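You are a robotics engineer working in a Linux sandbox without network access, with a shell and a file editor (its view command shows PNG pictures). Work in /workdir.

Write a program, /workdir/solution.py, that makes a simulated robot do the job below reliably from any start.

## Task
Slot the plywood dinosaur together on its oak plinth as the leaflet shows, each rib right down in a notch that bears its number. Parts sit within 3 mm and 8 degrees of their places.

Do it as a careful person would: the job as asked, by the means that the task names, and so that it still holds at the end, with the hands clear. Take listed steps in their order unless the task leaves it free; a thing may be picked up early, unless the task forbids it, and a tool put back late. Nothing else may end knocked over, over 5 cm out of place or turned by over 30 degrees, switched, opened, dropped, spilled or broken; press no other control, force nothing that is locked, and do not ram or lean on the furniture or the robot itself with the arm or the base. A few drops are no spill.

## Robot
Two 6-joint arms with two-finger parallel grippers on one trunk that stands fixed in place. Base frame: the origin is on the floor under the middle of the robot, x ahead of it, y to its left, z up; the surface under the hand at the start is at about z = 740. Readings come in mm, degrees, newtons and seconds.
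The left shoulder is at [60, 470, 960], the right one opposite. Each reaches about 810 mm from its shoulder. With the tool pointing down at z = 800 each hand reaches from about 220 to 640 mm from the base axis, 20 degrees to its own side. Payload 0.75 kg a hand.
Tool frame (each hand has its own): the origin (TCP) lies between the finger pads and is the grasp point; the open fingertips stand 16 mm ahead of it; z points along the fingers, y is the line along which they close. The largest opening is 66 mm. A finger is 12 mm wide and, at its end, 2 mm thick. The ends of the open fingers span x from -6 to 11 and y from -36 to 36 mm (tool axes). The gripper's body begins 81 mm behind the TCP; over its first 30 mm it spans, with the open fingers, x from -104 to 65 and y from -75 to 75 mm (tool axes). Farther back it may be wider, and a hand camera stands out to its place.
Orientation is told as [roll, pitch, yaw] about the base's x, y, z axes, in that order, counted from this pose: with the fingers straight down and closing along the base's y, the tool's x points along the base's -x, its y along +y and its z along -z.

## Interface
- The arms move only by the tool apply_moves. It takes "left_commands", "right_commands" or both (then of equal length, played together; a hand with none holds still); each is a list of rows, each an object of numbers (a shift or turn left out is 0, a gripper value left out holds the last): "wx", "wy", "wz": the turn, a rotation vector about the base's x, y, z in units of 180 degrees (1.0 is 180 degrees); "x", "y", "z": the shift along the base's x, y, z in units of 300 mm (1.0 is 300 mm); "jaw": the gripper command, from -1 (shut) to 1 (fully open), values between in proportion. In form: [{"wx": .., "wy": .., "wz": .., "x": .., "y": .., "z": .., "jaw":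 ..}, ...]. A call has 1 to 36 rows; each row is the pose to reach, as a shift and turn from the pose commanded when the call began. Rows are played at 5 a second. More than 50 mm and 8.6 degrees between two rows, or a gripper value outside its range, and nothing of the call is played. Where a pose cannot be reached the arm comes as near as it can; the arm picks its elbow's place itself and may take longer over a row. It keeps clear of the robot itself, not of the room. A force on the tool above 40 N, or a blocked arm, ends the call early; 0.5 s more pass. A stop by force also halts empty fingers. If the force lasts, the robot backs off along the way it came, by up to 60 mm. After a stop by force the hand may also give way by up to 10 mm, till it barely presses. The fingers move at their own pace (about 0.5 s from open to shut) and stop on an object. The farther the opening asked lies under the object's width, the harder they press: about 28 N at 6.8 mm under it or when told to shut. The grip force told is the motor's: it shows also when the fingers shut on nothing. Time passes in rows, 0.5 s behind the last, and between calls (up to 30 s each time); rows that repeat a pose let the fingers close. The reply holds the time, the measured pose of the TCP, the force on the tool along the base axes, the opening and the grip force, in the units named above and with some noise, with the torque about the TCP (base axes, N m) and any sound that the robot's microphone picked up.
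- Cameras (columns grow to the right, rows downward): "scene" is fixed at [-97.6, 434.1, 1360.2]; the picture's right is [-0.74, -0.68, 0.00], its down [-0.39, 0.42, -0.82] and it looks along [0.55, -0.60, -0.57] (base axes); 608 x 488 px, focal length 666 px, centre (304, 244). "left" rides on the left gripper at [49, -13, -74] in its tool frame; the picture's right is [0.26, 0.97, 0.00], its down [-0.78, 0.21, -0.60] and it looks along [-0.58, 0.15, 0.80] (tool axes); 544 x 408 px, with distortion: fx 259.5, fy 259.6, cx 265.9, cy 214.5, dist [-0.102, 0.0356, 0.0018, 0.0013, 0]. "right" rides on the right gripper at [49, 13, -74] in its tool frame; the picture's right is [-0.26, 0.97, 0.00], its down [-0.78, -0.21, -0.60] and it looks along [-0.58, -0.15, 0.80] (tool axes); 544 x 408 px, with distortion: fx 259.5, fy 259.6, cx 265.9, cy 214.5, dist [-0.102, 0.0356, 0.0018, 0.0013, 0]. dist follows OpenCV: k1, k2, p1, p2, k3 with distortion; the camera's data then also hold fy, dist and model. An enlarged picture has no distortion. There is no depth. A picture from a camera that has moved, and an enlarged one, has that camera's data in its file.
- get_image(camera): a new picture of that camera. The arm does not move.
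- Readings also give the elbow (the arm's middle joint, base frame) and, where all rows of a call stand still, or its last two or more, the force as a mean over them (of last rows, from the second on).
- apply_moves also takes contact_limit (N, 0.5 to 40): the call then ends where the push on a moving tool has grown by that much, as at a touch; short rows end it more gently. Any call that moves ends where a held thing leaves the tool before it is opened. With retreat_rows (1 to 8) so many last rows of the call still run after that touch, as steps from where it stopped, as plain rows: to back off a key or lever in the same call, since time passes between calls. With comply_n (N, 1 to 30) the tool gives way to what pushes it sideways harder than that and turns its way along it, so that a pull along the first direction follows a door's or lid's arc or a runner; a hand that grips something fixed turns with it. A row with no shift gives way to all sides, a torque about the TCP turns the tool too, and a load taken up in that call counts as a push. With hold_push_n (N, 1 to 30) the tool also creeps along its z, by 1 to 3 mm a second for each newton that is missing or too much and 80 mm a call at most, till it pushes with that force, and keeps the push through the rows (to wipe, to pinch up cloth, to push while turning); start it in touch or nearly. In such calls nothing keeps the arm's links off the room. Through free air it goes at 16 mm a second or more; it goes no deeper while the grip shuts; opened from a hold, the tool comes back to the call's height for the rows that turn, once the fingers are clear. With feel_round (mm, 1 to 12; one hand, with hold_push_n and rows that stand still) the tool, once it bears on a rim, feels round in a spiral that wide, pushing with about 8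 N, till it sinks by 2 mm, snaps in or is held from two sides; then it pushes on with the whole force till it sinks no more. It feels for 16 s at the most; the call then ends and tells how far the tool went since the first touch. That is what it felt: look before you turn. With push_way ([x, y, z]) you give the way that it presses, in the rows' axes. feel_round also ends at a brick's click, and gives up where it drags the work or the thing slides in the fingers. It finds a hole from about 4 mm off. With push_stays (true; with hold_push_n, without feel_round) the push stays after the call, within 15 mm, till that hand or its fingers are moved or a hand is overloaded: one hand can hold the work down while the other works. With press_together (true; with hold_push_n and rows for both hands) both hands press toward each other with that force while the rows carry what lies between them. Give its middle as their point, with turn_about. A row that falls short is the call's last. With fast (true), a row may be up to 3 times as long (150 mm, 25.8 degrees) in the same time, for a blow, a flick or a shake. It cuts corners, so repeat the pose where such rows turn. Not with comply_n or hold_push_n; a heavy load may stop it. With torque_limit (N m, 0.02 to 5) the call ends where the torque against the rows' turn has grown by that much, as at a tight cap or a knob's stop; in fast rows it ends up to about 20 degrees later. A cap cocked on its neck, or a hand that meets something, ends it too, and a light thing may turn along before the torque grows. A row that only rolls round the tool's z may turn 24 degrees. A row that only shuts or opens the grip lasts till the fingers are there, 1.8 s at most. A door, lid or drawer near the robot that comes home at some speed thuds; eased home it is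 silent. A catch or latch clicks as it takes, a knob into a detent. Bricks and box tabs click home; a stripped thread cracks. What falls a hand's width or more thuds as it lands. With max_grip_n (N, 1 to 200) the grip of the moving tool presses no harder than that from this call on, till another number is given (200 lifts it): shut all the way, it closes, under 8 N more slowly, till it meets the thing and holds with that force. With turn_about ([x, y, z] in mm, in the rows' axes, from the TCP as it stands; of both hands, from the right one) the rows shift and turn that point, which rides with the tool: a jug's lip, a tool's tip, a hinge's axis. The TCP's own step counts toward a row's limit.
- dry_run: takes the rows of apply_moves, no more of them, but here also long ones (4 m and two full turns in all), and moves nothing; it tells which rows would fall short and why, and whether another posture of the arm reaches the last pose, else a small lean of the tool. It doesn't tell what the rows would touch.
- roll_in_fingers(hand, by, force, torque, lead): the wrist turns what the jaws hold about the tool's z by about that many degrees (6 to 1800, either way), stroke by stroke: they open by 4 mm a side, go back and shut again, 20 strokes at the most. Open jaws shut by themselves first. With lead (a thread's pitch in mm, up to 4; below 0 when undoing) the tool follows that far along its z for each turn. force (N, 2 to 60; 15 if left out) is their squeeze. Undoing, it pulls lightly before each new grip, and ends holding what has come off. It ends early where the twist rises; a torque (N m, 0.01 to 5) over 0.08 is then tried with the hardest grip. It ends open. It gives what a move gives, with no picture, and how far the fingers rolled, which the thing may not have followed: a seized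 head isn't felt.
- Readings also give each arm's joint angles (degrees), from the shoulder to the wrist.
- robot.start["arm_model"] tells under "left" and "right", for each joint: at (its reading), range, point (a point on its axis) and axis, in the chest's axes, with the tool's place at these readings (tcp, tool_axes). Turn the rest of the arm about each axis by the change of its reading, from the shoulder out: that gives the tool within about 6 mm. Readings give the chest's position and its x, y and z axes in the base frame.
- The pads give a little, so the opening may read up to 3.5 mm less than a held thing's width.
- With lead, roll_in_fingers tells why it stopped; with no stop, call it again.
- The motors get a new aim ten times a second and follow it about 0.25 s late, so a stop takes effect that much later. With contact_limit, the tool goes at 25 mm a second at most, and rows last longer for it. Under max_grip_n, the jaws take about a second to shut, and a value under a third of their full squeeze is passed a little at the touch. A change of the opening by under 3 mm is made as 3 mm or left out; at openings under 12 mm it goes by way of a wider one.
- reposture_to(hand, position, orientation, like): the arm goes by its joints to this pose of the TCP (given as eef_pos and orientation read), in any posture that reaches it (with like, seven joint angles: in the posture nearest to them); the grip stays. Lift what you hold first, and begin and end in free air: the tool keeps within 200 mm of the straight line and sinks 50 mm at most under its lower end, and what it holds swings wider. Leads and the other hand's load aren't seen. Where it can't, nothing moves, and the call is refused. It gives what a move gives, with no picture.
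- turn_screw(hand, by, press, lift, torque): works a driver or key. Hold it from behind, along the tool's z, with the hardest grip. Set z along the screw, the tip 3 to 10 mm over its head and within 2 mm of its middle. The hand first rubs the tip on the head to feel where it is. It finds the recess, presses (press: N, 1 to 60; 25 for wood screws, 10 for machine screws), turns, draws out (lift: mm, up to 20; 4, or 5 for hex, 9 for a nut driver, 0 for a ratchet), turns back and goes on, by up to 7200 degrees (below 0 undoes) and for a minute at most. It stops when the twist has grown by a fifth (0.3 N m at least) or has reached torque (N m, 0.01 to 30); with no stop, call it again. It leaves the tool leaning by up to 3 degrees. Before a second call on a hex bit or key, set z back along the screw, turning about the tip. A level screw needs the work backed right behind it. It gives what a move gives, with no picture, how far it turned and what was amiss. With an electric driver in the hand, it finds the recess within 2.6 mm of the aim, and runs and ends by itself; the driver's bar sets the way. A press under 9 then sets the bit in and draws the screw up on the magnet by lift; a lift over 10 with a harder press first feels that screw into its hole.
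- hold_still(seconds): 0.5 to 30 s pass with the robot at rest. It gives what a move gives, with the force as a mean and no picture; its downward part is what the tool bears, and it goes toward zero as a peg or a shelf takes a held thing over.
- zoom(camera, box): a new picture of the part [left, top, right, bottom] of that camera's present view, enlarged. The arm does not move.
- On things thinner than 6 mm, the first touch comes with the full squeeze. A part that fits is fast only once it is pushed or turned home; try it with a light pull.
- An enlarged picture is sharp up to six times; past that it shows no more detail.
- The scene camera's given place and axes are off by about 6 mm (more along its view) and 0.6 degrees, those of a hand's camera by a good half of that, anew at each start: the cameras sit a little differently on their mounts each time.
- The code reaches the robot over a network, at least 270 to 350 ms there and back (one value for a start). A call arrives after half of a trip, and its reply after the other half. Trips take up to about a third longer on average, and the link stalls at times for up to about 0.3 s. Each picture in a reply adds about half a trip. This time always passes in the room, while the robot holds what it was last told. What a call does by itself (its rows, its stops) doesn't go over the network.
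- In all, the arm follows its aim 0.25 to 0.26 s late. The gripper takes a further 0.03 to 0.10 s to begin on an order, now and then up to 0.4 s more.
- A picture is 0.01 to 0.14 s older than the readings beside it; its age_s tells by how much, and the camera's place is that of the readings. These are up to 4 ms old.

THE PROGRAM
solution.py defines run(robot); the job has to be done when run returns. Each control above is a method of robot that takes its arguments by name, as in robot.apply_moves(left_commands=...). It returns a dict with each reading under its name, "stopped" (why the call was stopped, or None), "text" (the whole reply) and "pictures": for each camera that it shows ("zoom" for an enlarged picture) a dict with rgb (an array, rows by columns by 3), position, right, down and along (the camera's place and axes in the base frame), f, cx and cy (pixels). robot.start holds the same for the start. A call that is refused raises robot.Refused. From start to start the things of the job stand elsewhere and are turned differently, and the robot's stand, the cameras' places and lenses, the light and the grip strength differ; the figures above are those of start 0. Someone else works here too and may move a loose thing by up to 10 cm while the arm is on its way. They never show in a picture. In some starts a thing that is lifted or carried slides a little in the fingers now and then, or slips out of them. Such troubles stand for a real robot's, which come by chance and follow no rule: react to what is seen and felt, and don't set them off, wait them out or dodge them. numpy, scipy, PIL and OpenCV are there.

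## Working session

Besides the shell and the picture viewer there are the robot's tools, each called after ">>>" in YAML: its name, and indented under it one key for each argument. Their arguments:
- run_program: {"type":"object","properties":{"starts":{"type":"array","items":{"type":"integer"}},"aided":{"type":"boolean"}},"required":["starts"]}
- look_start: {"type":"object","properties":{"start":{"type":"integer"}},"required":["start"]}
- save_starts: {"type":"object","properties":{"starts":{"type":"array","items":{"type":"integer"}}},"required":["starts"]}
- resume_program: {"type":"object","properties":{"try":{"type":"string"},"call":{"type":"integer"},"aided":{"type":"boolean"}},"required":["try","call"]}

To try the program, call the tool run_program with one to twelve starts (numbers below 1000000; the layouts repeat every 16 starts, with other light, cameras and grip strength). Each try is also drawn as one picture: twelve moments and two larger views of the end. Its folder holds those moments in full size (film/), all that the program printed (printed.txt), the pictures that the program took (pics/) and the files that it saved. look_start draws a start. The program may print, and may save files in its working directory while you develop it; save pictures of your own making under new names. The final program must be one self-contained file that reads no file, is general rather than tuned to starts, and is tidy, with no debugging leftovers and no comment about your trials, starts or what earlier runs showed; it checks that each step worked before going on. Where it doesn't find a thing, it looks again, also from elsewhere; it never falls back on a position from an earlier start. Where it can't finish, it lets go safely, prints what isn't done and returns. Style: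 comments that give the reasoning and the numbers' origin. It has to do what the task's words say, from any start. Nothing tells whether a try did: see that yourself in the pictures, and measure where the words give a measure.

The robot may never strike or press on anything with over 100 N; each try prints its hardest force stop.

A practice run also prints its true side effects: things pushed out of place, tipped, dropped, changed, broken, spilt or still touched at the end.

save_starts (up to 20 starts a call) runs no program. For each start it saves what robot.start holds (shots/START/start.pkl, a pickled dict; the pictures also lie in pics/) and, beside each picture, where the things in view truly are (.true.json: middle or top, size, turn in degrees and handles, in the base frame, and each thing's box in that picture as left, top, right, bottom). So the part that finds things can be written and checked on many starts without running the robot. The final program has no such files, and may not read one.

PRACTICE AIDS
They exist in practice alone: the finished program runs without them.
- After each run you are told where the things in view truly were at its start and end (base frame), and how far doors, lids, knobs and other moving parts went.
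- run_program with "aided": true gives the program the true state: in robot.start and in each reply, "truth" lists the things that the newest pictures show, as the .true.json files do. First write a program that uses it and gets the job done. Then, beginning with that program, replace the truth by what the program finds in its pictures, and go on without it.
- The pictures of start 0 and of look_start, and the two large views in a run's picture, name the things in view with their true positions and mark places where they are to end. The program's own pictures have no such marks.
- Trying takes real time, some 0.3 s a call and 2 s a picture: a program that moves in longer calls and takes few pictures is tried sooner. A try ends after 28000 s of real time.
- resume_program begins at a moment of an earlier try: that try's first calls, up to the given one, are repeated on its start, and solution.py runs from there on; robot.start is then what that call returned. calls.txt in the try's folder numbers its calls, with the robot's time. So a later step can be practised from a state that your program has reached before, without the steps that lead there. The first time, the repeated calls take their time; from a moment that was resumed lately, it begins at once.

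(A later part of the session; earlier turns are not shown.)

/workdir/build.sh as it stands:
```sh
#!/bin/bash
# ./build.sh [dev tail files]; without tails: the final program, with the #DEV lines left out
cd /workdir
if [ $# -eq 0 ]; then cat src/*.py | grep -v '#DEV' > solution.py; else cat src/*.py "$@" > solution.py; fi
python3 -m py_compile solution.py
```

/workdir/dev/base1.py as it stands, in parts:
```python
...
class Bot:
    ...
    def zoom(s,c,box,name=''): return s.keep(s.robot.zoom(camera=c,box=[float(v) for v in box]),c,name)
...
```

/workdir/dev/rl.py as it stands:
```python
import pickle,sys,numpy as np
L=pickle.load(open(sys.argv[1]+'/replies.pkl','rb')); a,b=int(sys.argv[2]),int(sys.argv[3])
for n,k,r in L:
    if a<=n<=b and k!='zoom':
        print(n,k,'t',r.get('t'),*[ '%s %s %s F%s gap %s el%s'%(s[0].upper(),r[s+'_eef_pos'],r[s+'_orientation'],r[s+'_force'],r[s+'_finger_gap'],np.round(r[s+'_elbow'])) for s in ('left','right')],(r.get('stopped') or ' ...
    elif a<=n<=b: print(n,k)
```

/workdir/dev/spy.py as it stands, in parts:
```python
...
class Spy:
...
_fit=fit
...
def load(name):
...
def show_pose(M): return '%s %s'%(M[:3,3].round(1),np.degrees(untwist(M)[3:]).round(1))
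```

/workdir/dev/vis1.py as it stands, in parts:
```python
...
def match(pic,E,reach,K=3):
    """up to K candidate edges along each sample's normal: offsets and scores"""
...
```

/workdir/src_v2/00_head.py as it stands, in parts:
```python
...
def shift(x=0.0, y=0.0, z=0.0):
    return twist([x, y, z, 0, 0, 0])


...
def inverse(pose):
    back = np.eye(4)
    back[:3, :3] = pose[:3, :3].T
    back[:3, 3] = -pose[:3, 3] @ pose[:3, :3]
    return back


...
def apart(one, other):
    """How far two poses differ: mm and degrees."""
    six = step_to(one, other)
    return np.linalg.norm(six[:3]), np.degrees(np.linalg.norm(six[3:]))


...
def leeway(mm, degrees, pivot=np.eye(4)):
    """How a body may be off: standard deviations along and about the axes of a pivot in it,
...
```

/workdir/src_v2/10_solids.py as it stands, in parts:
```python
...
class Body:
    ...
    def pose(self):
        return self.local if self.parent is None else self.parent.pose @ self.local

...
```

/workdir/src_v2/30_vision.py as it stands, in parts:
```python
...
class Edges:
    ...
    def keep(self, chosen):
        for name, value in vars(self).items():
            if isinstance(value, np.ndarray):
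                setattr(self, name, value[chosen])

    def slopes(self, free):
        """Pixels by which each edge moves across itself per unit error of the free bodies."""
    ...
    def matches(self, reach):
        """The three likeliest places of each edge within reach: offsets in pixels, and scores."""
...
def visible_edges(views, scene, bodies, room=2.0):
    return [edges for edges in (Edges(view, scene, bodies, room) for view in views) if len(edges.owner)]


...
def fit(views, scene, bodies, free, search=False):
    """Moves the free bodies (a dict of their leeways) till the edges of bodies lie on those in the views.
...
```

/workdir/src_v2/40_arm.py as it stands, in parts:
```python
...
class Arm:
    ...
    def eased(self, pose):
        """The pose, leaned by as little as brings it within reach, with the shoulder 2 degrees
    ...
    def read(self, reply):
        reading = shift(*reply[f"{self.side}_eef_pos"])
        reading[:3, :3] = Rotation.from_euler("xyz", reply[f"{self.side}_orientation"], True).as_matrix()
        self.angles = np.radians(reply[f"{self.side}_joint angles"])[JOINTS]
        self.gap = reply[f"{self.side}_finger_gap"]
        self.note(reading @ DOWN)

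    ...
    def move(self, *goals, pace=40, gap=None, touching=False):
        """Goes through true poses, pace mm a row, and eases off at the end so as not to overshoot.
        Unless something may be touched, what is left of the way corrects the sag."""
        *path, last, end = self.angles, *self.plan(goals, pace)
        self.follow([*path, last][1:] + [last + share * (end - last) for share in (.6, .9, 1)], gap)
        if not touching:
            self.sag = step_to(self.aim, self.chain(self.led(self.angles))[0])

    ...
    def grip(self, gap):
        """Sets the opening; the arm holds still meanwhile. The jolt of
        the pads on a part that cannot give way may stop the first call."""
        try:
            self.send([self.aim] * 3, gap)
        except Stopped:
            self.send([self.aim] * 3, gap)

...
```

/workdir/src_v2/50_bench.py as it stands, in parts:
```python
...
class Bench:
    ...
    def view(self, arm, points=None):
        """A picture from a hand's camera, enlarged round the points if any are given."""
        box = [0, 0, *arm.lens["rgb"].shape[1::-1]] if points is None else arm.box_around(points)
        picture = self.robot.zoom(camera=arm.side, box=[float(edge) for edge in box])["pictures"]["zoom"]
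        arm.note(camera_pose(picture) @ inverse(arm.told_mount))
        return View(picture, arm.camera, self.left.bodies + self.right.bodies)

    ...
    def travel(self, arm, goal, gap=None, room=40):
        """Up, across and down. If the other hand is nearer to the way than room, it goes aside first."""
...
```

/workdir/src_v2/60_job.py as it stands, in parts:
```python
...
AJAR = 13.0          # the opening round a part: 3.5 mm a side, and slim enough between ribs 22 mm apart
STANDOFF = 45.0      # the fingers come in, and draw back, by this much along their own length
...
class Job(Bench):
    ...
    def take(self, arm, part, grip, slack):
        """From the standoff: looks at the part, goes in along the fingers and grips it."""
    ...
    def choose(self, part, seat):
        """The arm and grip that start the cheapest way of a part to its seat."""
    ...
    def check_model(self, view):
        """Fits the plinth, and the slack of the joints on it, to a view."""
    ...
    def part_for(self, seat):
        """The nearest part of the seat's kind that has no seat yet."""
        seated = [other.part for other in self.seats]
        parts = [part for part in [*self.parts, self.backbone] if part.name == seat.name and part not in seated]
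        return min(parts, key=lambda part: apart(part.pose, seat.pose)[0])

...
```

```bash
cd /workdir; python3 dev/rl.py runs/033_start13 52 62 | cut -c1-130; python3 dev/rl.py runs/033_start8 50 60| cut -c1-130; ls runs/033_start9/pics | head -30; cat dev/t8.py
```

```text
52  apply_moves  t  147.0  L [640.9, 122.7, 845.9] [4.3, -70.4, -85.3] F[-4.7, 1.0, 2.1] gap 12.9 el[ 346.  386. 1030.]  R [428.7,
53  apply_moves  t  149.4  L [638.5, 123.0, 847.0] [3.9, -70.7, -84.6] F[-9.8, 3.1, 2.4] gap 12.9 el[ 344.  386. 1035.]  R [428.8,
54  apply_moves  t  151.4  L [639.7, 98.4, 836.9] [3.6, -70.9, -84.2] F[-10.0, 4.0, 3.2] gap 12.9 el[ 345.  374. 1015.]  R [428.8,
55  apply_moves  t  153.0  L [639.6, 97.9, 837.1] [3.0, -70.6, -83.7] F[-12.3, 5.9, 4.5] gap 5.9 el[ 345.  373. 1015.]  R [428.8, 
56  apply_moves  t  155.0  L [637.5, 96.3, 838.9] [2.9, -69.4, -84.0] F[9.8, -4.9, -9.1] gap 5.6 el[ 344.  372. 1018.]  R [428.9, 
57  apply_moves  t  157.0  L [634.5, 96.4, 845.7] [-2.8, -65.8, -79.6] F[11.1, -3.5, 1.5] gap 5.9 el[ 343.  371. 1023.]  R [429.1,
58  apply_moves  t  159.0  L [631.3, 97.7, 877.9] [-16.0, -61.9, -67.4] F[5.9, -2.2, -0.6] gap 5.0 el[ 341.  372. 1032.]  R [429.1
59  apply_moves  t  161.7  L [634.3, 98.4, 989.3] [-15.8, -62.8, -66.1] F[-3.2, 1.2, -2.6] gap 5.0 el[ 332.  375. 1064.]  R [429.2
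60  apply_moves  t  165.5  L [634.2, 98.6, 991.4] [-15.5, -63.0, -66.5] F[-1.4, 0.5, -2.7] gap 5.0 el[ 332.  375. 1064.]  R [511.4
61 zoom
62 zoom
50 zoom
51  apply_moves  t  144.3  L [622.6, 111.7, 826.8] [9.9, -66.8, -93.5] F[-9.5, 4.4, 2.6] gap 13.4 el[ 342.  378. 1034.]  R [430.5,
52  apply_moves  t  146.7  L [626.3, 111.4, 834.4] [11.3, -66.9, -94.4] F[-9.9, 3.5, 1.9] gap 13.4 el[ 342.  378. 1036.]  R [430.5
53  apply_moves  t  148.7  L [625.7, 85.5, 826.2] [11.2, -67.0, -94.2] F[-10.8, 5.1, 3.0] gap 13.4 el[ 341.  365. 1018.]  R [430.6
54  apply_moves  t  150.3  L [626.5, 85.2, 826.1] [11.8, -66.6, -95.0] F[-9.8, 4.5, 3.3] gap 6.2 el[ 341.  365. 1018.]  R [430.6, 
55  apply_moves  t  152.4  L [625.6, 84.8, 828.8] [10.9, -65.6, -94.6] F[6.2, -3.4, -7.0] gap 6.2 el[ 341.  364. 1019.]  R [430.6,
56  apply_moves  t  154.5  L [622.5, 86.1, 839.9] [-0.2, -62.6, -84.8] F[5.0, -1.7, -0.8] gap 5.0 el[ 340.  364. 1023.]  R [430.4,
57  apply_moves  t  157.4  L [625.6, 86.1, 953.9] [-3.2, -61.3, -81.3] F[3.6, -2.0, -2.2] gap 5.0 el[ 330.  367. 1060.]  R [430.5,
58  apply_moves  t  161.2  L [625.8, 86.1, 956.4] [-2.8, -61.4, -81.7] F[4.7, -1.5, -2.4] gap 5.0 el[ 330.  367. 1060.]  R [522.0,
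59 zoom
60 zoom
000_left.json
000_left.png
000_right.json
000_right.png
000_scene.json
000_scene.png
007_zoom.json
007_zoom.png
010_zoom.json
010_zoom.png
018_zoom.json
018_zoom.png
021_zoom.json
021_zoom.png
024_zoom.json
024_zoom.png
026_zoom.json
026_zoom.png
029_zoom.json
029_zoom.png
032_zoom.json
032_zoom.png
036_zoom.json
036_zoom.png
039_zoom.json
039_zoom.png
041_zoom.json
041_zoom.png
044_zoom.json
044_zoom.png
FROM='/workdir/runs/029_start0/s5.pkl'; K0,K1=5,19
def run(robot):
    global SPY,DRAW
    SPY=robot=Spy(robot); t=_tm.time()
    b=load(FROM); L,R=b.left,b.right
    for a in (L,R): a.read(robot.start)
    if K0==0:
        for a in (L,R): a.play*=(.7,.9,.45,.6,.3,.5)
        b.seats=seats_on(b.plinth,b.backbone)
    try:
        for k in range(K0,K1):
            seat=b.seats[k]
            print('=== seat',k,seat.name); b.fill(seat); save(b,'s%d.pkl'%(k+1)); print('saved',k+1,'at',robot.n,'t',robot.t,'real',_tm.time()-t)
    except Trouble as e:
        print('TROUBLE',e,'at',robot.n); save(b,'fail.pkl')
```

View /workdir/runs/033_start9/film.png

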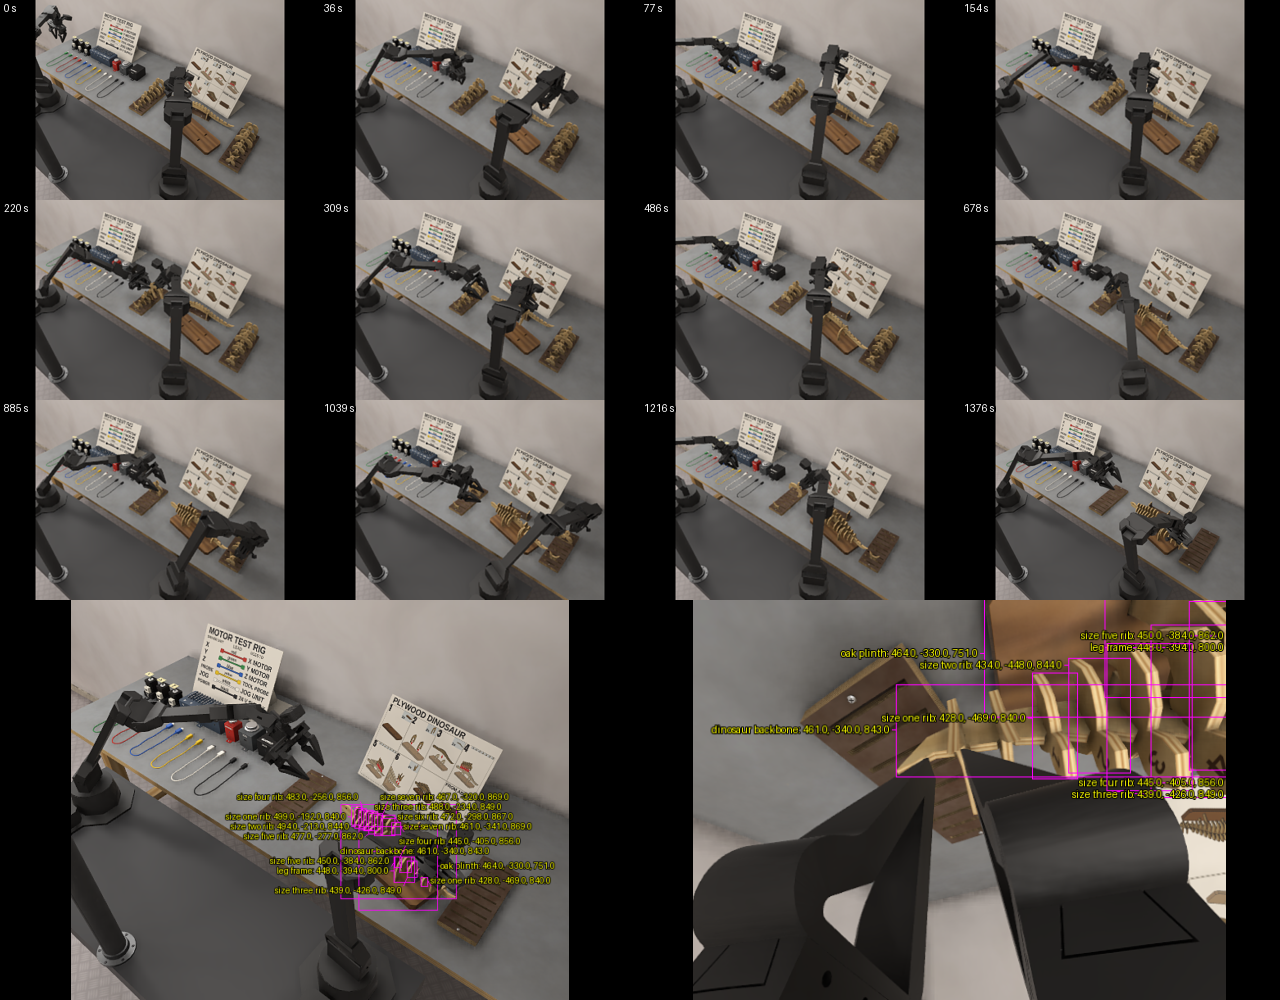

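```bash
cd /workdir; cat > dev/scan.py <<'E'
import re,sys,glob,numpy as np
np.set_printoptions(precision=2,suppress=True,linewidth=200)
from collections import defaultdict
S=defaultdict(list)
for d in sys.argv[1:]:
    seat=-1; L=open(d+'/log.txt').read().split('\n')
    for i,l in enumerate(L):
        if l.startswith('=== seat'): seat=int(l.split()[2])
        m=re.match(r'\s*fit(\d+)@(\d+) (\w+)( S)? \| (.*?) d=\[(.*?)\] \[(.*?)\].* sup ([\d.]+)/(\d+)',l)
        if not m or seat<0: continue
        who=m[3]+(m[4] or ''); t=np.array(m[6].split(),float); r=np.array(m[7].split(),float); s=float(m[8]); c=int(m[9])
        if who=='insert' and 'check_model' in L[i-1]: who='released'
        S[who].append((s,c,np.linalg.norm(t),np.linalg.norm(r),d.split('/')[-1],seat,m[1],m[5],t,r))
for who,v in S.items():
    a=np.array([x[:4] for x in v]); print('##',who,len(v),'sup pct',np.percentile(a[:,0],[0,1,5,50]),'n',np.percentile(a[:,1],[0,5,50]),'mm',np.percentile(a[:,2],[50,95,99,100]),'deg',np.percentile(a[:,3],[50,95,99,100]))
    for x in sorted(v,key=lambda x:x[0])[:3]+sorted(v,key=lambda x:-x[2]-x[3]/2)[:4]: print('     ',x[4],'seat',x[5],'fit',x[6],x[7],x[8],x[9],'%.2f/%d'%x[:2])
E
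python3 dev/scan.py runs/033_start*/ 2>/dev/null | head -0; python3 dev/scan.py $(ls -d runs/033_start*)
```

```text
## take S 273 sup pct [0.56 0.62 0.72 0.92] n [26.  49.6 87. ] mm [0.41 1.4  1.86 2.45] deg [0.14 0.51 1.34 3.52]
      033_start2 seat 18 fit 209 spike [ 0.1 -0.   0. ] [-0.1  0.  -0. ] 0.56/48
      033_start12 seat 3 fit 89 rib 1 [ 0.1 -0.3 -0. ] [ 0. -0. -0.] 0.60/48
      033_start4 seat 18 fit 213 spike [-0.5  0.4 -0.1] [ 0.2 -0.  -0. ] 0.61/57
      033_start4 seat 6 fit 116 rib 4 [ 0.7 -0.1  0.8] [-0.   3.5  0.4] 0.89/89
      033_start9 seat 5 fit 114 rib 3 [-0.1 -0.9 -0.8] [ 0.1 -2.9 -0. ] 0.95/63
      033_start13 seat 16 fit 206 rib 7 [-2.2 -0.6  0.9] [0.1 0.2 0.1] 0.94/107
      033_start14 seat 7 fit 124 rib 5 [-1.7  1.4  0.3] [-0.1  0.3  0.1] 0.95/96
## check_model 638 sup pct [0.64 0.7  0.76 0.87] n [ 91.   174.85 417.  ] mm [0.45 1.02 1.51 1.77] deg [0.1  0.22 0.32 0.6 ]
      033_start8 seat 2 fit 88 plinth [-0.3 -0.2  0. ] [ 0.  -0.  -0.1] 0.64/203
      033_start14 seat 1 fit 75 plinth [0.1 0.2 0. ] [-0.  0.  0.] 0.66/350
      033_start2 seat 1 fit 73 plinth [-0.1 -0.1 -0.2] [-0.  0.  0.] 0.66/348
      033_start10 seat 11 fit 157 plinth [-0.4  1.4 -1. ] [-0.   0.  -0.2] 0.81/620
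      033_start4 seat 10 fit 154 plinth [ 0.1 -1.3  1. ] [-0.  -0.2  0.1] 0.83/178
      033_start12 seat 10 fit 154 plinth [ 0.3 -1.4  0.7] [ 0.  -0.1  0.3] 0.88/185
      033_start7 seat 10 fit 151 plinth [ 0.1 -1.5  0.5] [ 0.  -0.1  0.3] 0.92/197
## inspect S 221 sup pct [0.02 0.7  0.84 0.98] n [ 65.  82. 132.] mm [ 1.21  2.9  13.06 17.87] deg [ 0.22  0.91  5.58 18.4 ]
      033_start9 seat 0 fit 65 leg frame [-2.1  0.   2. ] [-0.   0.2  0. ] 0.02/222
      033_start9 seat 0 fit 67 leg frame [-17.4   0.1   2.1] [-0.   5.1 -0. ] 0.05/208
      033_start2 seat 2 fit 82 backbone [-1.2  0.2 -0.6] [0.  0.2 0.3] 0.70/394
      033_start9 seat 0 fit 69 leg frame [-16.4   0.2   7.1] [ 0.3 18.4 -0.2] 0.98/191
      033_start9 seat 0 fit 67 leg frame [-17.4   0.1   2.1] [-0.   5.1 -0. ] 0.05/208
      033_start13 seat 0 fit 65 leg frame [-14.1   0.2   1. ] [0.1 8.6 0.1] 0.95/217
      033_start4 seat 6 fit 118 rib 4 [-8.6  0.1  1.5] [ 0.   4.1 -0. ] 0.75/99
## inspect 221 sup pct [0.27 0.74 0.86 0.98] n [140. 157. 206.] mm [0.73 1.3  1.56 3.82] deg [0.24 0.57 0.72 3.08]
      033_start9 seat 0 fit 66 leg frame [-1.2 -0.1 -0.6] [ 0.  -0.2  0.2] 0.27/302
      033_start9 seat 0 fit 68 leg frame [-2.8  0.7  2.5] [0.8 2.8 1. ] 0.32/281
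      033_start6 seat 2 fit 85 backbone [ 0.5 -0.   0.4] [ 0.2 -0.  -0. ] 0.73/483
      033_start9 seat 0 fit 68 leg frame [-2.8  0.7  2.5] [0.8 2.8 1. ] 0.32/281
      033_start2 seat 4 fit 99 rib 2 [-1.5  0.5  0.1] [ 0.5  0.2 -0.1] 0.98/194
      033_start14 seat 5 fit 109 rib 3 [ 0.2 -0.6  1.3] [-0.6  0.1  0.4] 0.96/168
      033_start14 seat 4 fit 101 rib 2 [ 0.7 -0.5  1.2] [-0.5  0.1  0.4] 0.86/188
## insert 212 sup pct [0.57 0.65 0.72 0.89] n [38. 48. 71.] mm [0.14 0.26 0.37 0.41] deg [0.1  0.17 0.22 0.33]
      033_start12 seat 17 fit 209 spike [-0.  0.  0.] [ 0. -0. -0.] 0.57/60
      033_start14 seat 17 fit 210 spike [0.1 0.  0. ] [ 0.  -0.  -0.1] 0.63/62
      033_start12 seat 15 fit 193 rib 6 [-0. -0.  0.] [-0.1  0.   0. ] 0.65/79
      033_start4 seat 2 fit 86 backbone [0.4 0.  0.1] [ 0.1 -0.2  0. ] 0.84/140
      033_start7 seat 9 fit 142 rib 7 [-0.2 -0.3  0.1] [-0.1  0.1  0. ] 0.95/74
      033_start10 seat 18 fit 218 spike [ 0.3 -0.1  0.1] [-0.1  0.1 -0.1] 0.97/38
      033_start5 seat 2 fit 83 backbone [ 0.2 -0.1  0.1] [-0.1 -0.3  0.1] 0.81/144
## released 212 sup pct [0.59 0.65 0.75 0.96] n [34.   43.55 68.  ] mm [0.3  0.67 0.81 1.1 ] deg [0.37 1.01 1.38 2.06]
      033_start6 seat 16 fit 207 rib 7 [ 0.6 -0.2  0.3] [-0.1 -0.3  0.5] 0.59/95
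      033_start12 seat 15 fit 196 rib 6 [-0.2  0.2 -0.1] [ 0.   0.2 -0. ] 0.61/83
      033_start14 seat 9 fit 149 rib 7 [ 0.1 -0.3  0.1] [-0.1  0.1 -0.6] 0.65/74
      033_start10 seat 2 fit 88 backbone [-0.9 -0.2 -0.6] [-0.1  0.9 -0.1] 0.94/198
      033_start4 seat 17 fit 212 spike [ 0.1 -0.3 -0.3] [-0.5 -0.1  2. ] 0.97/40
      033_start7 seat 15 fit 193 rib 6 [0.5 0.5 0.2] [ 0.2 -0.4  0.9] 0.85/94
      033_start2 seat 10 fit 152 rib 1 [ 0.5 -0.1 -0.3] [ 0.  -0.8 -1. ] 1.00/54
```

```bash
cd /workdir; grep -B8 -A3 'trouble at 367' runs/033_start13/log.txt | cut -c1-260;  grep -B8 -A3 'trouble at 505' runs/033_start9/log.txt | cut -c1-260; grep -B3 -A2 'stopped' runs/033_start2/log.txt runs/033_start4/log.txt | cut -c1-200; grep -c debt runs/033_start*/log.txt
```

```text
=== seat 10 rib 1
 pick right 6 [ 458. -595.  746.]
  fit149@358 take S | rib 1 d=[ 0.1  0.3 -0.2] [ 0.1  0.  -0.2] sup 0.82/62
 1.5 take miss [-0.9  1.6  0.4] [-0.1  0.2 -0.2]
  fit150@364 check_model | plinth d=[-0.4 -0.5  0.1] [0.  0.  0.1] sup 0.92/544
  fit151@367 inspect S | rib 1 d=[ 2.7 -0.1 -0.3] [-0.  -0.2 -0.1] sup 1.00/96
  fit152@367 inspect | rib 1 d=[-0.8 -0.3  0.4] [-0.4 -0.2 -0.3] |  d=[-0.5 -0.4 -0.3] [-0.  -0.   0.1] sup 0.99/174 0.94/150
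rib 1: the rib 1 has slid too far in the fingers
   !! trouble at 367
  fit153@370 inspect S | rib 1 d=[ 0.6 -0.  -0.4] [-0.   0.1 -0. ] sup 1.00/107
  fit154@370 inspect | rib 1 d=[-0.6  0.1  0.4] [ 0.  -0.1 -0. ] |  d=[-0.4 -0.2 -0.2] [-0.  -0.   0.1] sup 0.98/185 0.92/157
 hand over 13
=== seat 14 rib 5
 pick right 0 [ 582. -592.  745.]
  fit187@495 take S | rib 5 d=[0.  0.3 0. ] [ 0. -0. -0.] sup 0.95/97
 4.0 1.1 take miss [-0.4 -0.4 -1.1] [0.  0.3 0.4]
  fit188@502 check_model | plinth d=[-0.1 -0.5  0.3] [ 0. -0.  0.] sup 0.85/916
  fit189@505 inspect S | rib 5 d=[ 0.1  0.3 -5.7] [0.1 0.3 0. ] sup 1.00/183
  fit190@505 inspect | rib 5 d=[-0.2 -0.1 -0.3] [-0.1  0.  -0.1] |  d=[ 0.2 -0.2  0.2] [ 0.  0. -0.] sup 1.00/261 0.94/185
rib 5: the rib 5 has slid too far in the fingers
   !! trouble at 505
  fit191@508 inspect S | rib 5 d=[-0.1  0.1  0.1] [ 0.1  0.1 -0. ] sup 0.99/189
  fit192@508 inspect | rib 5 d=[ 0.1 -0.2  0.1] [-0.1 -0.  -0. ] |  d=[-0.1 -0.   0.1] [-0. -0.  0.] sup 1.00/265 0.94/185
  fit193@510 check_model | plinth d=[0.1 0.2 0.3] [-0.  0.  0.] sup 0.89/899
runs/033_start2/log.txt- pick right 0 [368.   2. 745.]
runs/033_start2/log.txt-  fit88@135 take S | rib 1 d=[-0.1  0.2 -0.1] [-0.1 -0.  -0.1] sup 0.86/50
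runs/033_start2/log.txt- 3.8 1.2 take miss [-0.1 -1.4  0.3] [-0.1  0.1  0.1]
runs/033_start2/log.txt:   !! stopped: stopped in row 1 (right hand): the force on the tool passed its limit at 40 N (the readings are from after the stop); the commanded pose is now the measured one
runs/033_start2/log.txt-  fit89@144 check_model | plinth d=[ 0.2 -0.5 -0.1] [-0.  0.  0.] sup 0.97/680
runs/033_start2/log.txt-  fit90@147 inspect S | rib 1 d=[ 0.6 -0.3  0.2] [-0.  -0.1 -0.1] sup 0.97/107
--
runs/033_start4/log.txt- pick left 13 [448.  61. 746.]
runs/033_start4/log.txt-  fit115@234 take S | rib 4 d=[ 0.   0.2 -0. ] [ 0.1 -0.   0.1] sup 0.94/93
runs/033_start4/log.txt- 2.1 1.0 take miss [-0.9  1.2 -1.3] [-0.   0.3  0.2]
runs/033_start4/log.txt:   !! stopped: stopped in row 1 (left hand): the force on the tool passed its limit at 40 N (the readings are from after the stop); the commanded pose is now the measured one
runs/033_start4/log.txt- hand over 0
runs/033_start4/log.txt-  fit116@246 take S | rib 4 d=[ 0.7 -0.1  0.8] [-0.   3.5  0.4] sup 0.89/89
runs/033_start10/log.txt:19
runs/033_start11/log.txt:19
runs/033_start12/log.txt:19
runs/033_start13/log.txt:19
runs/033_start14/log.txt:21
runs/033_start2/log.txt:19
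runs/033_start4/log.txt:19
runs/033_start5/log.txt:19
runs/033_start6/log.txt:19
runs/033_start7/log.txt:19
runs/033_start8/log.txt:5
runs/033_start9/log.txt:19
```

```bash
cd /workdir; cat > dev/t13.py <<'E'
FROM='/workdir/runs/033_start9/s0.pkl'
def run(robot):
    global SPY,DRAW
    SPY=robot=Spy(robot); t=_tm.time()
    b=load(FROM); L,R=b.left,b.right
    for a in (L,R): a.read(robot.start)
    seat=b.seats[0]; part=b.part_for(seat); arm,grip=b.choose(part,seat)
    def tell(s): print(s,show_pose(inverse(p0)@arm.pose),'world',(arm.pose-p0)[:3,3].round(1),'gap',arm.gap,'F',robot.last['left_force'],'g',robot.last['left_gripper_force'])
    b.travel(arm, part.pose @ grip @ shift(z=-STANDOFF), AJAR)
    p0=arm.pose
    print('skew',show_pose(inverse(part.pose@grip)@arm.eased(part.pose@grip)))
    r=robot.apply_moves(left_commands=[{}],max_grip_n=5); arm.read(r)
    b.take(arm, part, grip, leeway((2.5, 1.2, .8), (1.5, .5, .5)))
    p0=arm.pose; tell('gripped'); arm.grip(0); tell('gripped')
    b.view(arm); robot.zoom(camera='scene',box=[150,100,350,260])
    for k in range(1,7):
        arm.move(shift(z=4*k)@p0,pace=7,touching=True); tell('up %d'%k)
    b.view(arm); robot.zoom(camera='scene',box=[150,100,350,260])
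    r=robot.apply_moves(left_commands=[{}]*4,max_grip_n=200); arm.read(r); tell('full')
    b.view(arm)
E
./build.sh dev/spy.py dev/t13.py
```

```text
(no output)
```

>>> resume_program:
  try: "033_start9"
  call: 48
  aided: true

```text
start 9: the program ran to its end; ended at 174 s after 22 calls; force stops 0; side effects: wd legs0 is still touched; picture: runs/034_start9/film.png
truly, at the start (base frame, mm): oak plinth middle [464.0, -330.0, 751.0], turned 76.0 degrees; leg frame middle [635.0, 55.0, 796.0], turned 0.0 degrees; leg frame middle [635.0, -595.0, 796.0], turned 0.0 degrees; dinosaur backbone middle [615.0, -279.0, 785.0], turned -90.0 degrees; size one rib middle [425.0, 55.0, 778.0], turned 0.0 degrees; size two rib middle [395.0, -595.0, 783.0], turned 0.0 degrees; size three rib middle [515.0, 55.0, 787.0], turned 0.0 degrees; size four rib middle [485.0, -595.0, 792.0], turned 0.0 degrees; size five rib middle [485.0, 55.0, 796.0], turned 0.0 degrees; size six rib middle [605.0, -595.0, 801.0], turned 0.0 degrees; size seven rib middle [575.0, 55.0, 805.0], turned 0.0 degrees; size seven rib middle [545.0, -595.0, 805.0], turned 0.0 degrees; size six rib middle [605.0, 55.0, 801.0], turned 0.0 degrees; size five rib middle [575.0, -595.0, 796.0], turned 0.0 degrees; size four rib middle [545.0, 55.0, 792.0], turned 0.0 degrees; size three rib middle [515.0, -595.0, 787.0], turned 0.0 degrees
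truly, at the end (base frame, mm): oak plinth middle [464.0, -330.0, 751.0], turned 76.0 degrees; leg frame middle [644.0, 58.0, 816.0], turned 9.0 degrees; leg frame middle [635.0, -595.0, 796.0], turned 0.0 degrees; dinosaur backbone middle [615.0, -279.0, 785.0], turned -90.0 degrees; size one rib middle [425.0, 55.0, 778.0], turned 0.0 degrees; size two rib middle [395.0, -595.0, 783.0], turned 0.0 degrees; size three rib middle [515.0, 55.0, 787.0], turned 0.0 degrees; size four rib middle [485.0, -595.0, 792.0], turned 0.0 degrees; size five rib middle [485.0, 55.0, 796.0], turned 0.0 degrees; size six rib middle [605.0, -595.0, 801.0], turned 0.0 degrees; size seven rib middle [575.0, 55.0, 805.0], turned 0.0 degrees; size seven rib middle [545.0, -595.0, 805.0], turned 0.0 degrees; size six rib middle [605.0, 55.0, 801.0], turned 0.0 degrees; size five rib middle [575.0, -595.0, 796.0], turned 0.0 degrees; size four rib middle [545.0, 55.0, 792.0], turned 0.0 degrees; size three rib middle [515.0, -595.0, 787.0], turned 0.0 degrees
skew [-0.3 -2.6  0.2] [-9.3  1.2 -0.1]
  fit1@51 take S | leg frame d=[-0.5 -0.5 -0.3] [0.  0.  0.2] sup 0.95/95
 12.0 2.4 1.8 1.1 take miss [-0.1  0.5 -0.3] [-0.1 -0.1  0.1]
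gripped [0. 0. 0.] [0. 0. 0.] world [0. 0. 0.] gap 6.8 F [-11.1, 3.4, 4.0] g 10.1
gripped [-0.1  0.1  0.1] [ 0.1 -0.   0.1] world [ 0.1 -0.1  0.1] gap 6.8 F [-10.1, 4.1, 3.6] g 10.0
up 1 [-3.   0.8  0.4] [ 0.1  0.4 -0.1] world [ 0.9 -1.3  2.7] gap 6.8 F [8.9, -2.6, -5.0] g 11.1
up 2 [-3.4 -0.7 -0.4] [ 0.3  0.3 -0. ] world [-0.7 -1.   3.2] gap 6.8 F [10.7, -4.0, -5.8] g 7.3
up 3 [-4.2 -0.5 -0.7] [ 0.2  0.5 -0.3] world [-0.6 -1.   4.2] gap 6.8 F [3.9, -2.0, -4.3] g 7.1
up 4 [-12.4   1.1  -3.8] [ 0.   0.4 -0.2] world [ 0.5 -0.8 13. ] gap 7.1 F [11.7, -4.3, -3.8] g 6.8
up 5 [-15.    1.7  -4.6] [ 0.   0.3 -0.3] world [ 1.  -0.9 15.7] gap 7.1 F [5.6, -2.5, -4.3] g 6.4
up 6 [-19.6   3.9  -6.9] [-0.1  0.2 -0.3] world [ 2.8 -0.1 20.9] gap 5.8 F [8.7, -3.3, -4.4] g 2.4
full [-20.4   4.1  -7.5] [-0.2  0.2 -0.2] world [ 2.9  0.2 21.9] gap 4.8 F [5.1, -2.2, -3.8] g 33.0
```

```bash
cd /workdir; cat > dev/an14.py <<'E'
exec(open('/workdir/dev/off.py').read())
import random
def sup2(view,scene,bodies,root):
    out=[]
    for e in visible_edges([view],scene,bodies):
        offsets,scores=e.matches(4)
        allowed=np.maximum(1.25,.5*e.view.focus/e.points[:,2:])
        f=((np.abs(offsets)<=allowed)&(scores>.15)).any(1)[e.clear]
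        s=e.slopes({root:leeway(1,0)})[e.clear,:2]; s=s*(e.points[e.clear,2:]/view.focus)
        w=s**2
        return np.r_[f.mean(),(w*f[:,None]).sum(0)/w.sum(0),w.sum(0)]
    return np.zeros(5)
fs=sorted(glob.glob('/workdir/runs/033_start*/fits/*check_model.pkl')); random.seed(1); random.shuffle(fs)
good=[];bad=[]
for f in fs[:110]:
    views,scene,bodies,free,search=load(f); root=list(free)[0]; keep={b:b.local for b in free}
    _fit(views,scene,bodies,free); g=sup2(views[0],scene,bodies,root); good.append(g)
    for b in keep: b.local=keep[b]
    d=random.choice([(8,0),(22,0),(-22,0),(44,0),(15,0),(0,8),(0,20),(70,0)]); root.local=root.local@shift(*d,0); p=root.local
    _fit(views,scene,bodies,free); g2=sup2(views[0],scene,bodies,root); bad.append(np.r_[g2,d,apart(root.local,keep[root])[0],len(bodies)])
good=np.array(good);bad=np.array(bad)
print(np.percentile(good,[0,2,10,50],axis=0)); bad=bad[bad[:,7]>3]
print(np.percentile(bad[:,0],[50,90,100]),np.percentile(bad[:,1:3].min(1),[50,90,100]))
print(bad[np.argsort(-bad[:,1:3].min(1))[:8]]); print(bad[np.argsort(-bad[:,0])[:5]])
E
time python3 dev/an14.py
```

```text
[[  0.69   0.43   0.6    9.48  56.05]
 [  0.73   0.66   0.71  47.23  83.77]
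 [  0.78   0.72   0.77  86.58 101.1 ]
 [  0.87   0.84   0.89 214.27 218.87]]
[0.17 0.37 0.7 ] [0.04 0.22 0.43]
[[  0.49   0.43   0.51 287.82 565.4   22.     0.    21.65   8.  ]
 [  0.42   0.35   0.47 391.34 546.15  15.     0.    20.05   9.  ]
 [  0.41   0.34   0.43 237.32 527.78  44.     0.    43.64   8.  ]
 [  0.34   0.35   0.34 634.57 547.92  15.     0.    19.86  17.  ]
 [  0.48   0.32   0.6  143.69 265.99   8.     0.     3.63   9.  ]
 [  0.33   0.3    0.36 414.84 525.98  44.     0.    43.14  10.  ]
 [  0.35   0.28   0.39 516.06 587.22  22.     0.    19.81  15.  ]
 [  0.29   0.27   0.31 295.38 390.3  -22.     0.    23.55  19.  ]]
[[  0.7    0.02   0.77  19.89 134.1   15.     0.    15.     3.  ]
 [  0.59   0.     0.89  57.33 144.86  22.     0.    22.     1.  ]
 [  0.49   0.     0.86  57.42  95.89 -22.     0.    22.     2.  ]
 [  0.49   0.43   0.51 287.82 565.4   22.     0.    21.65   8.  ]
 [  0.48   0.32   0.6  143.69 265.99   8.     0.     3.63   9.  ]]
real	1m22.529s
user	1m25.102s
sys	0m4.167s
```

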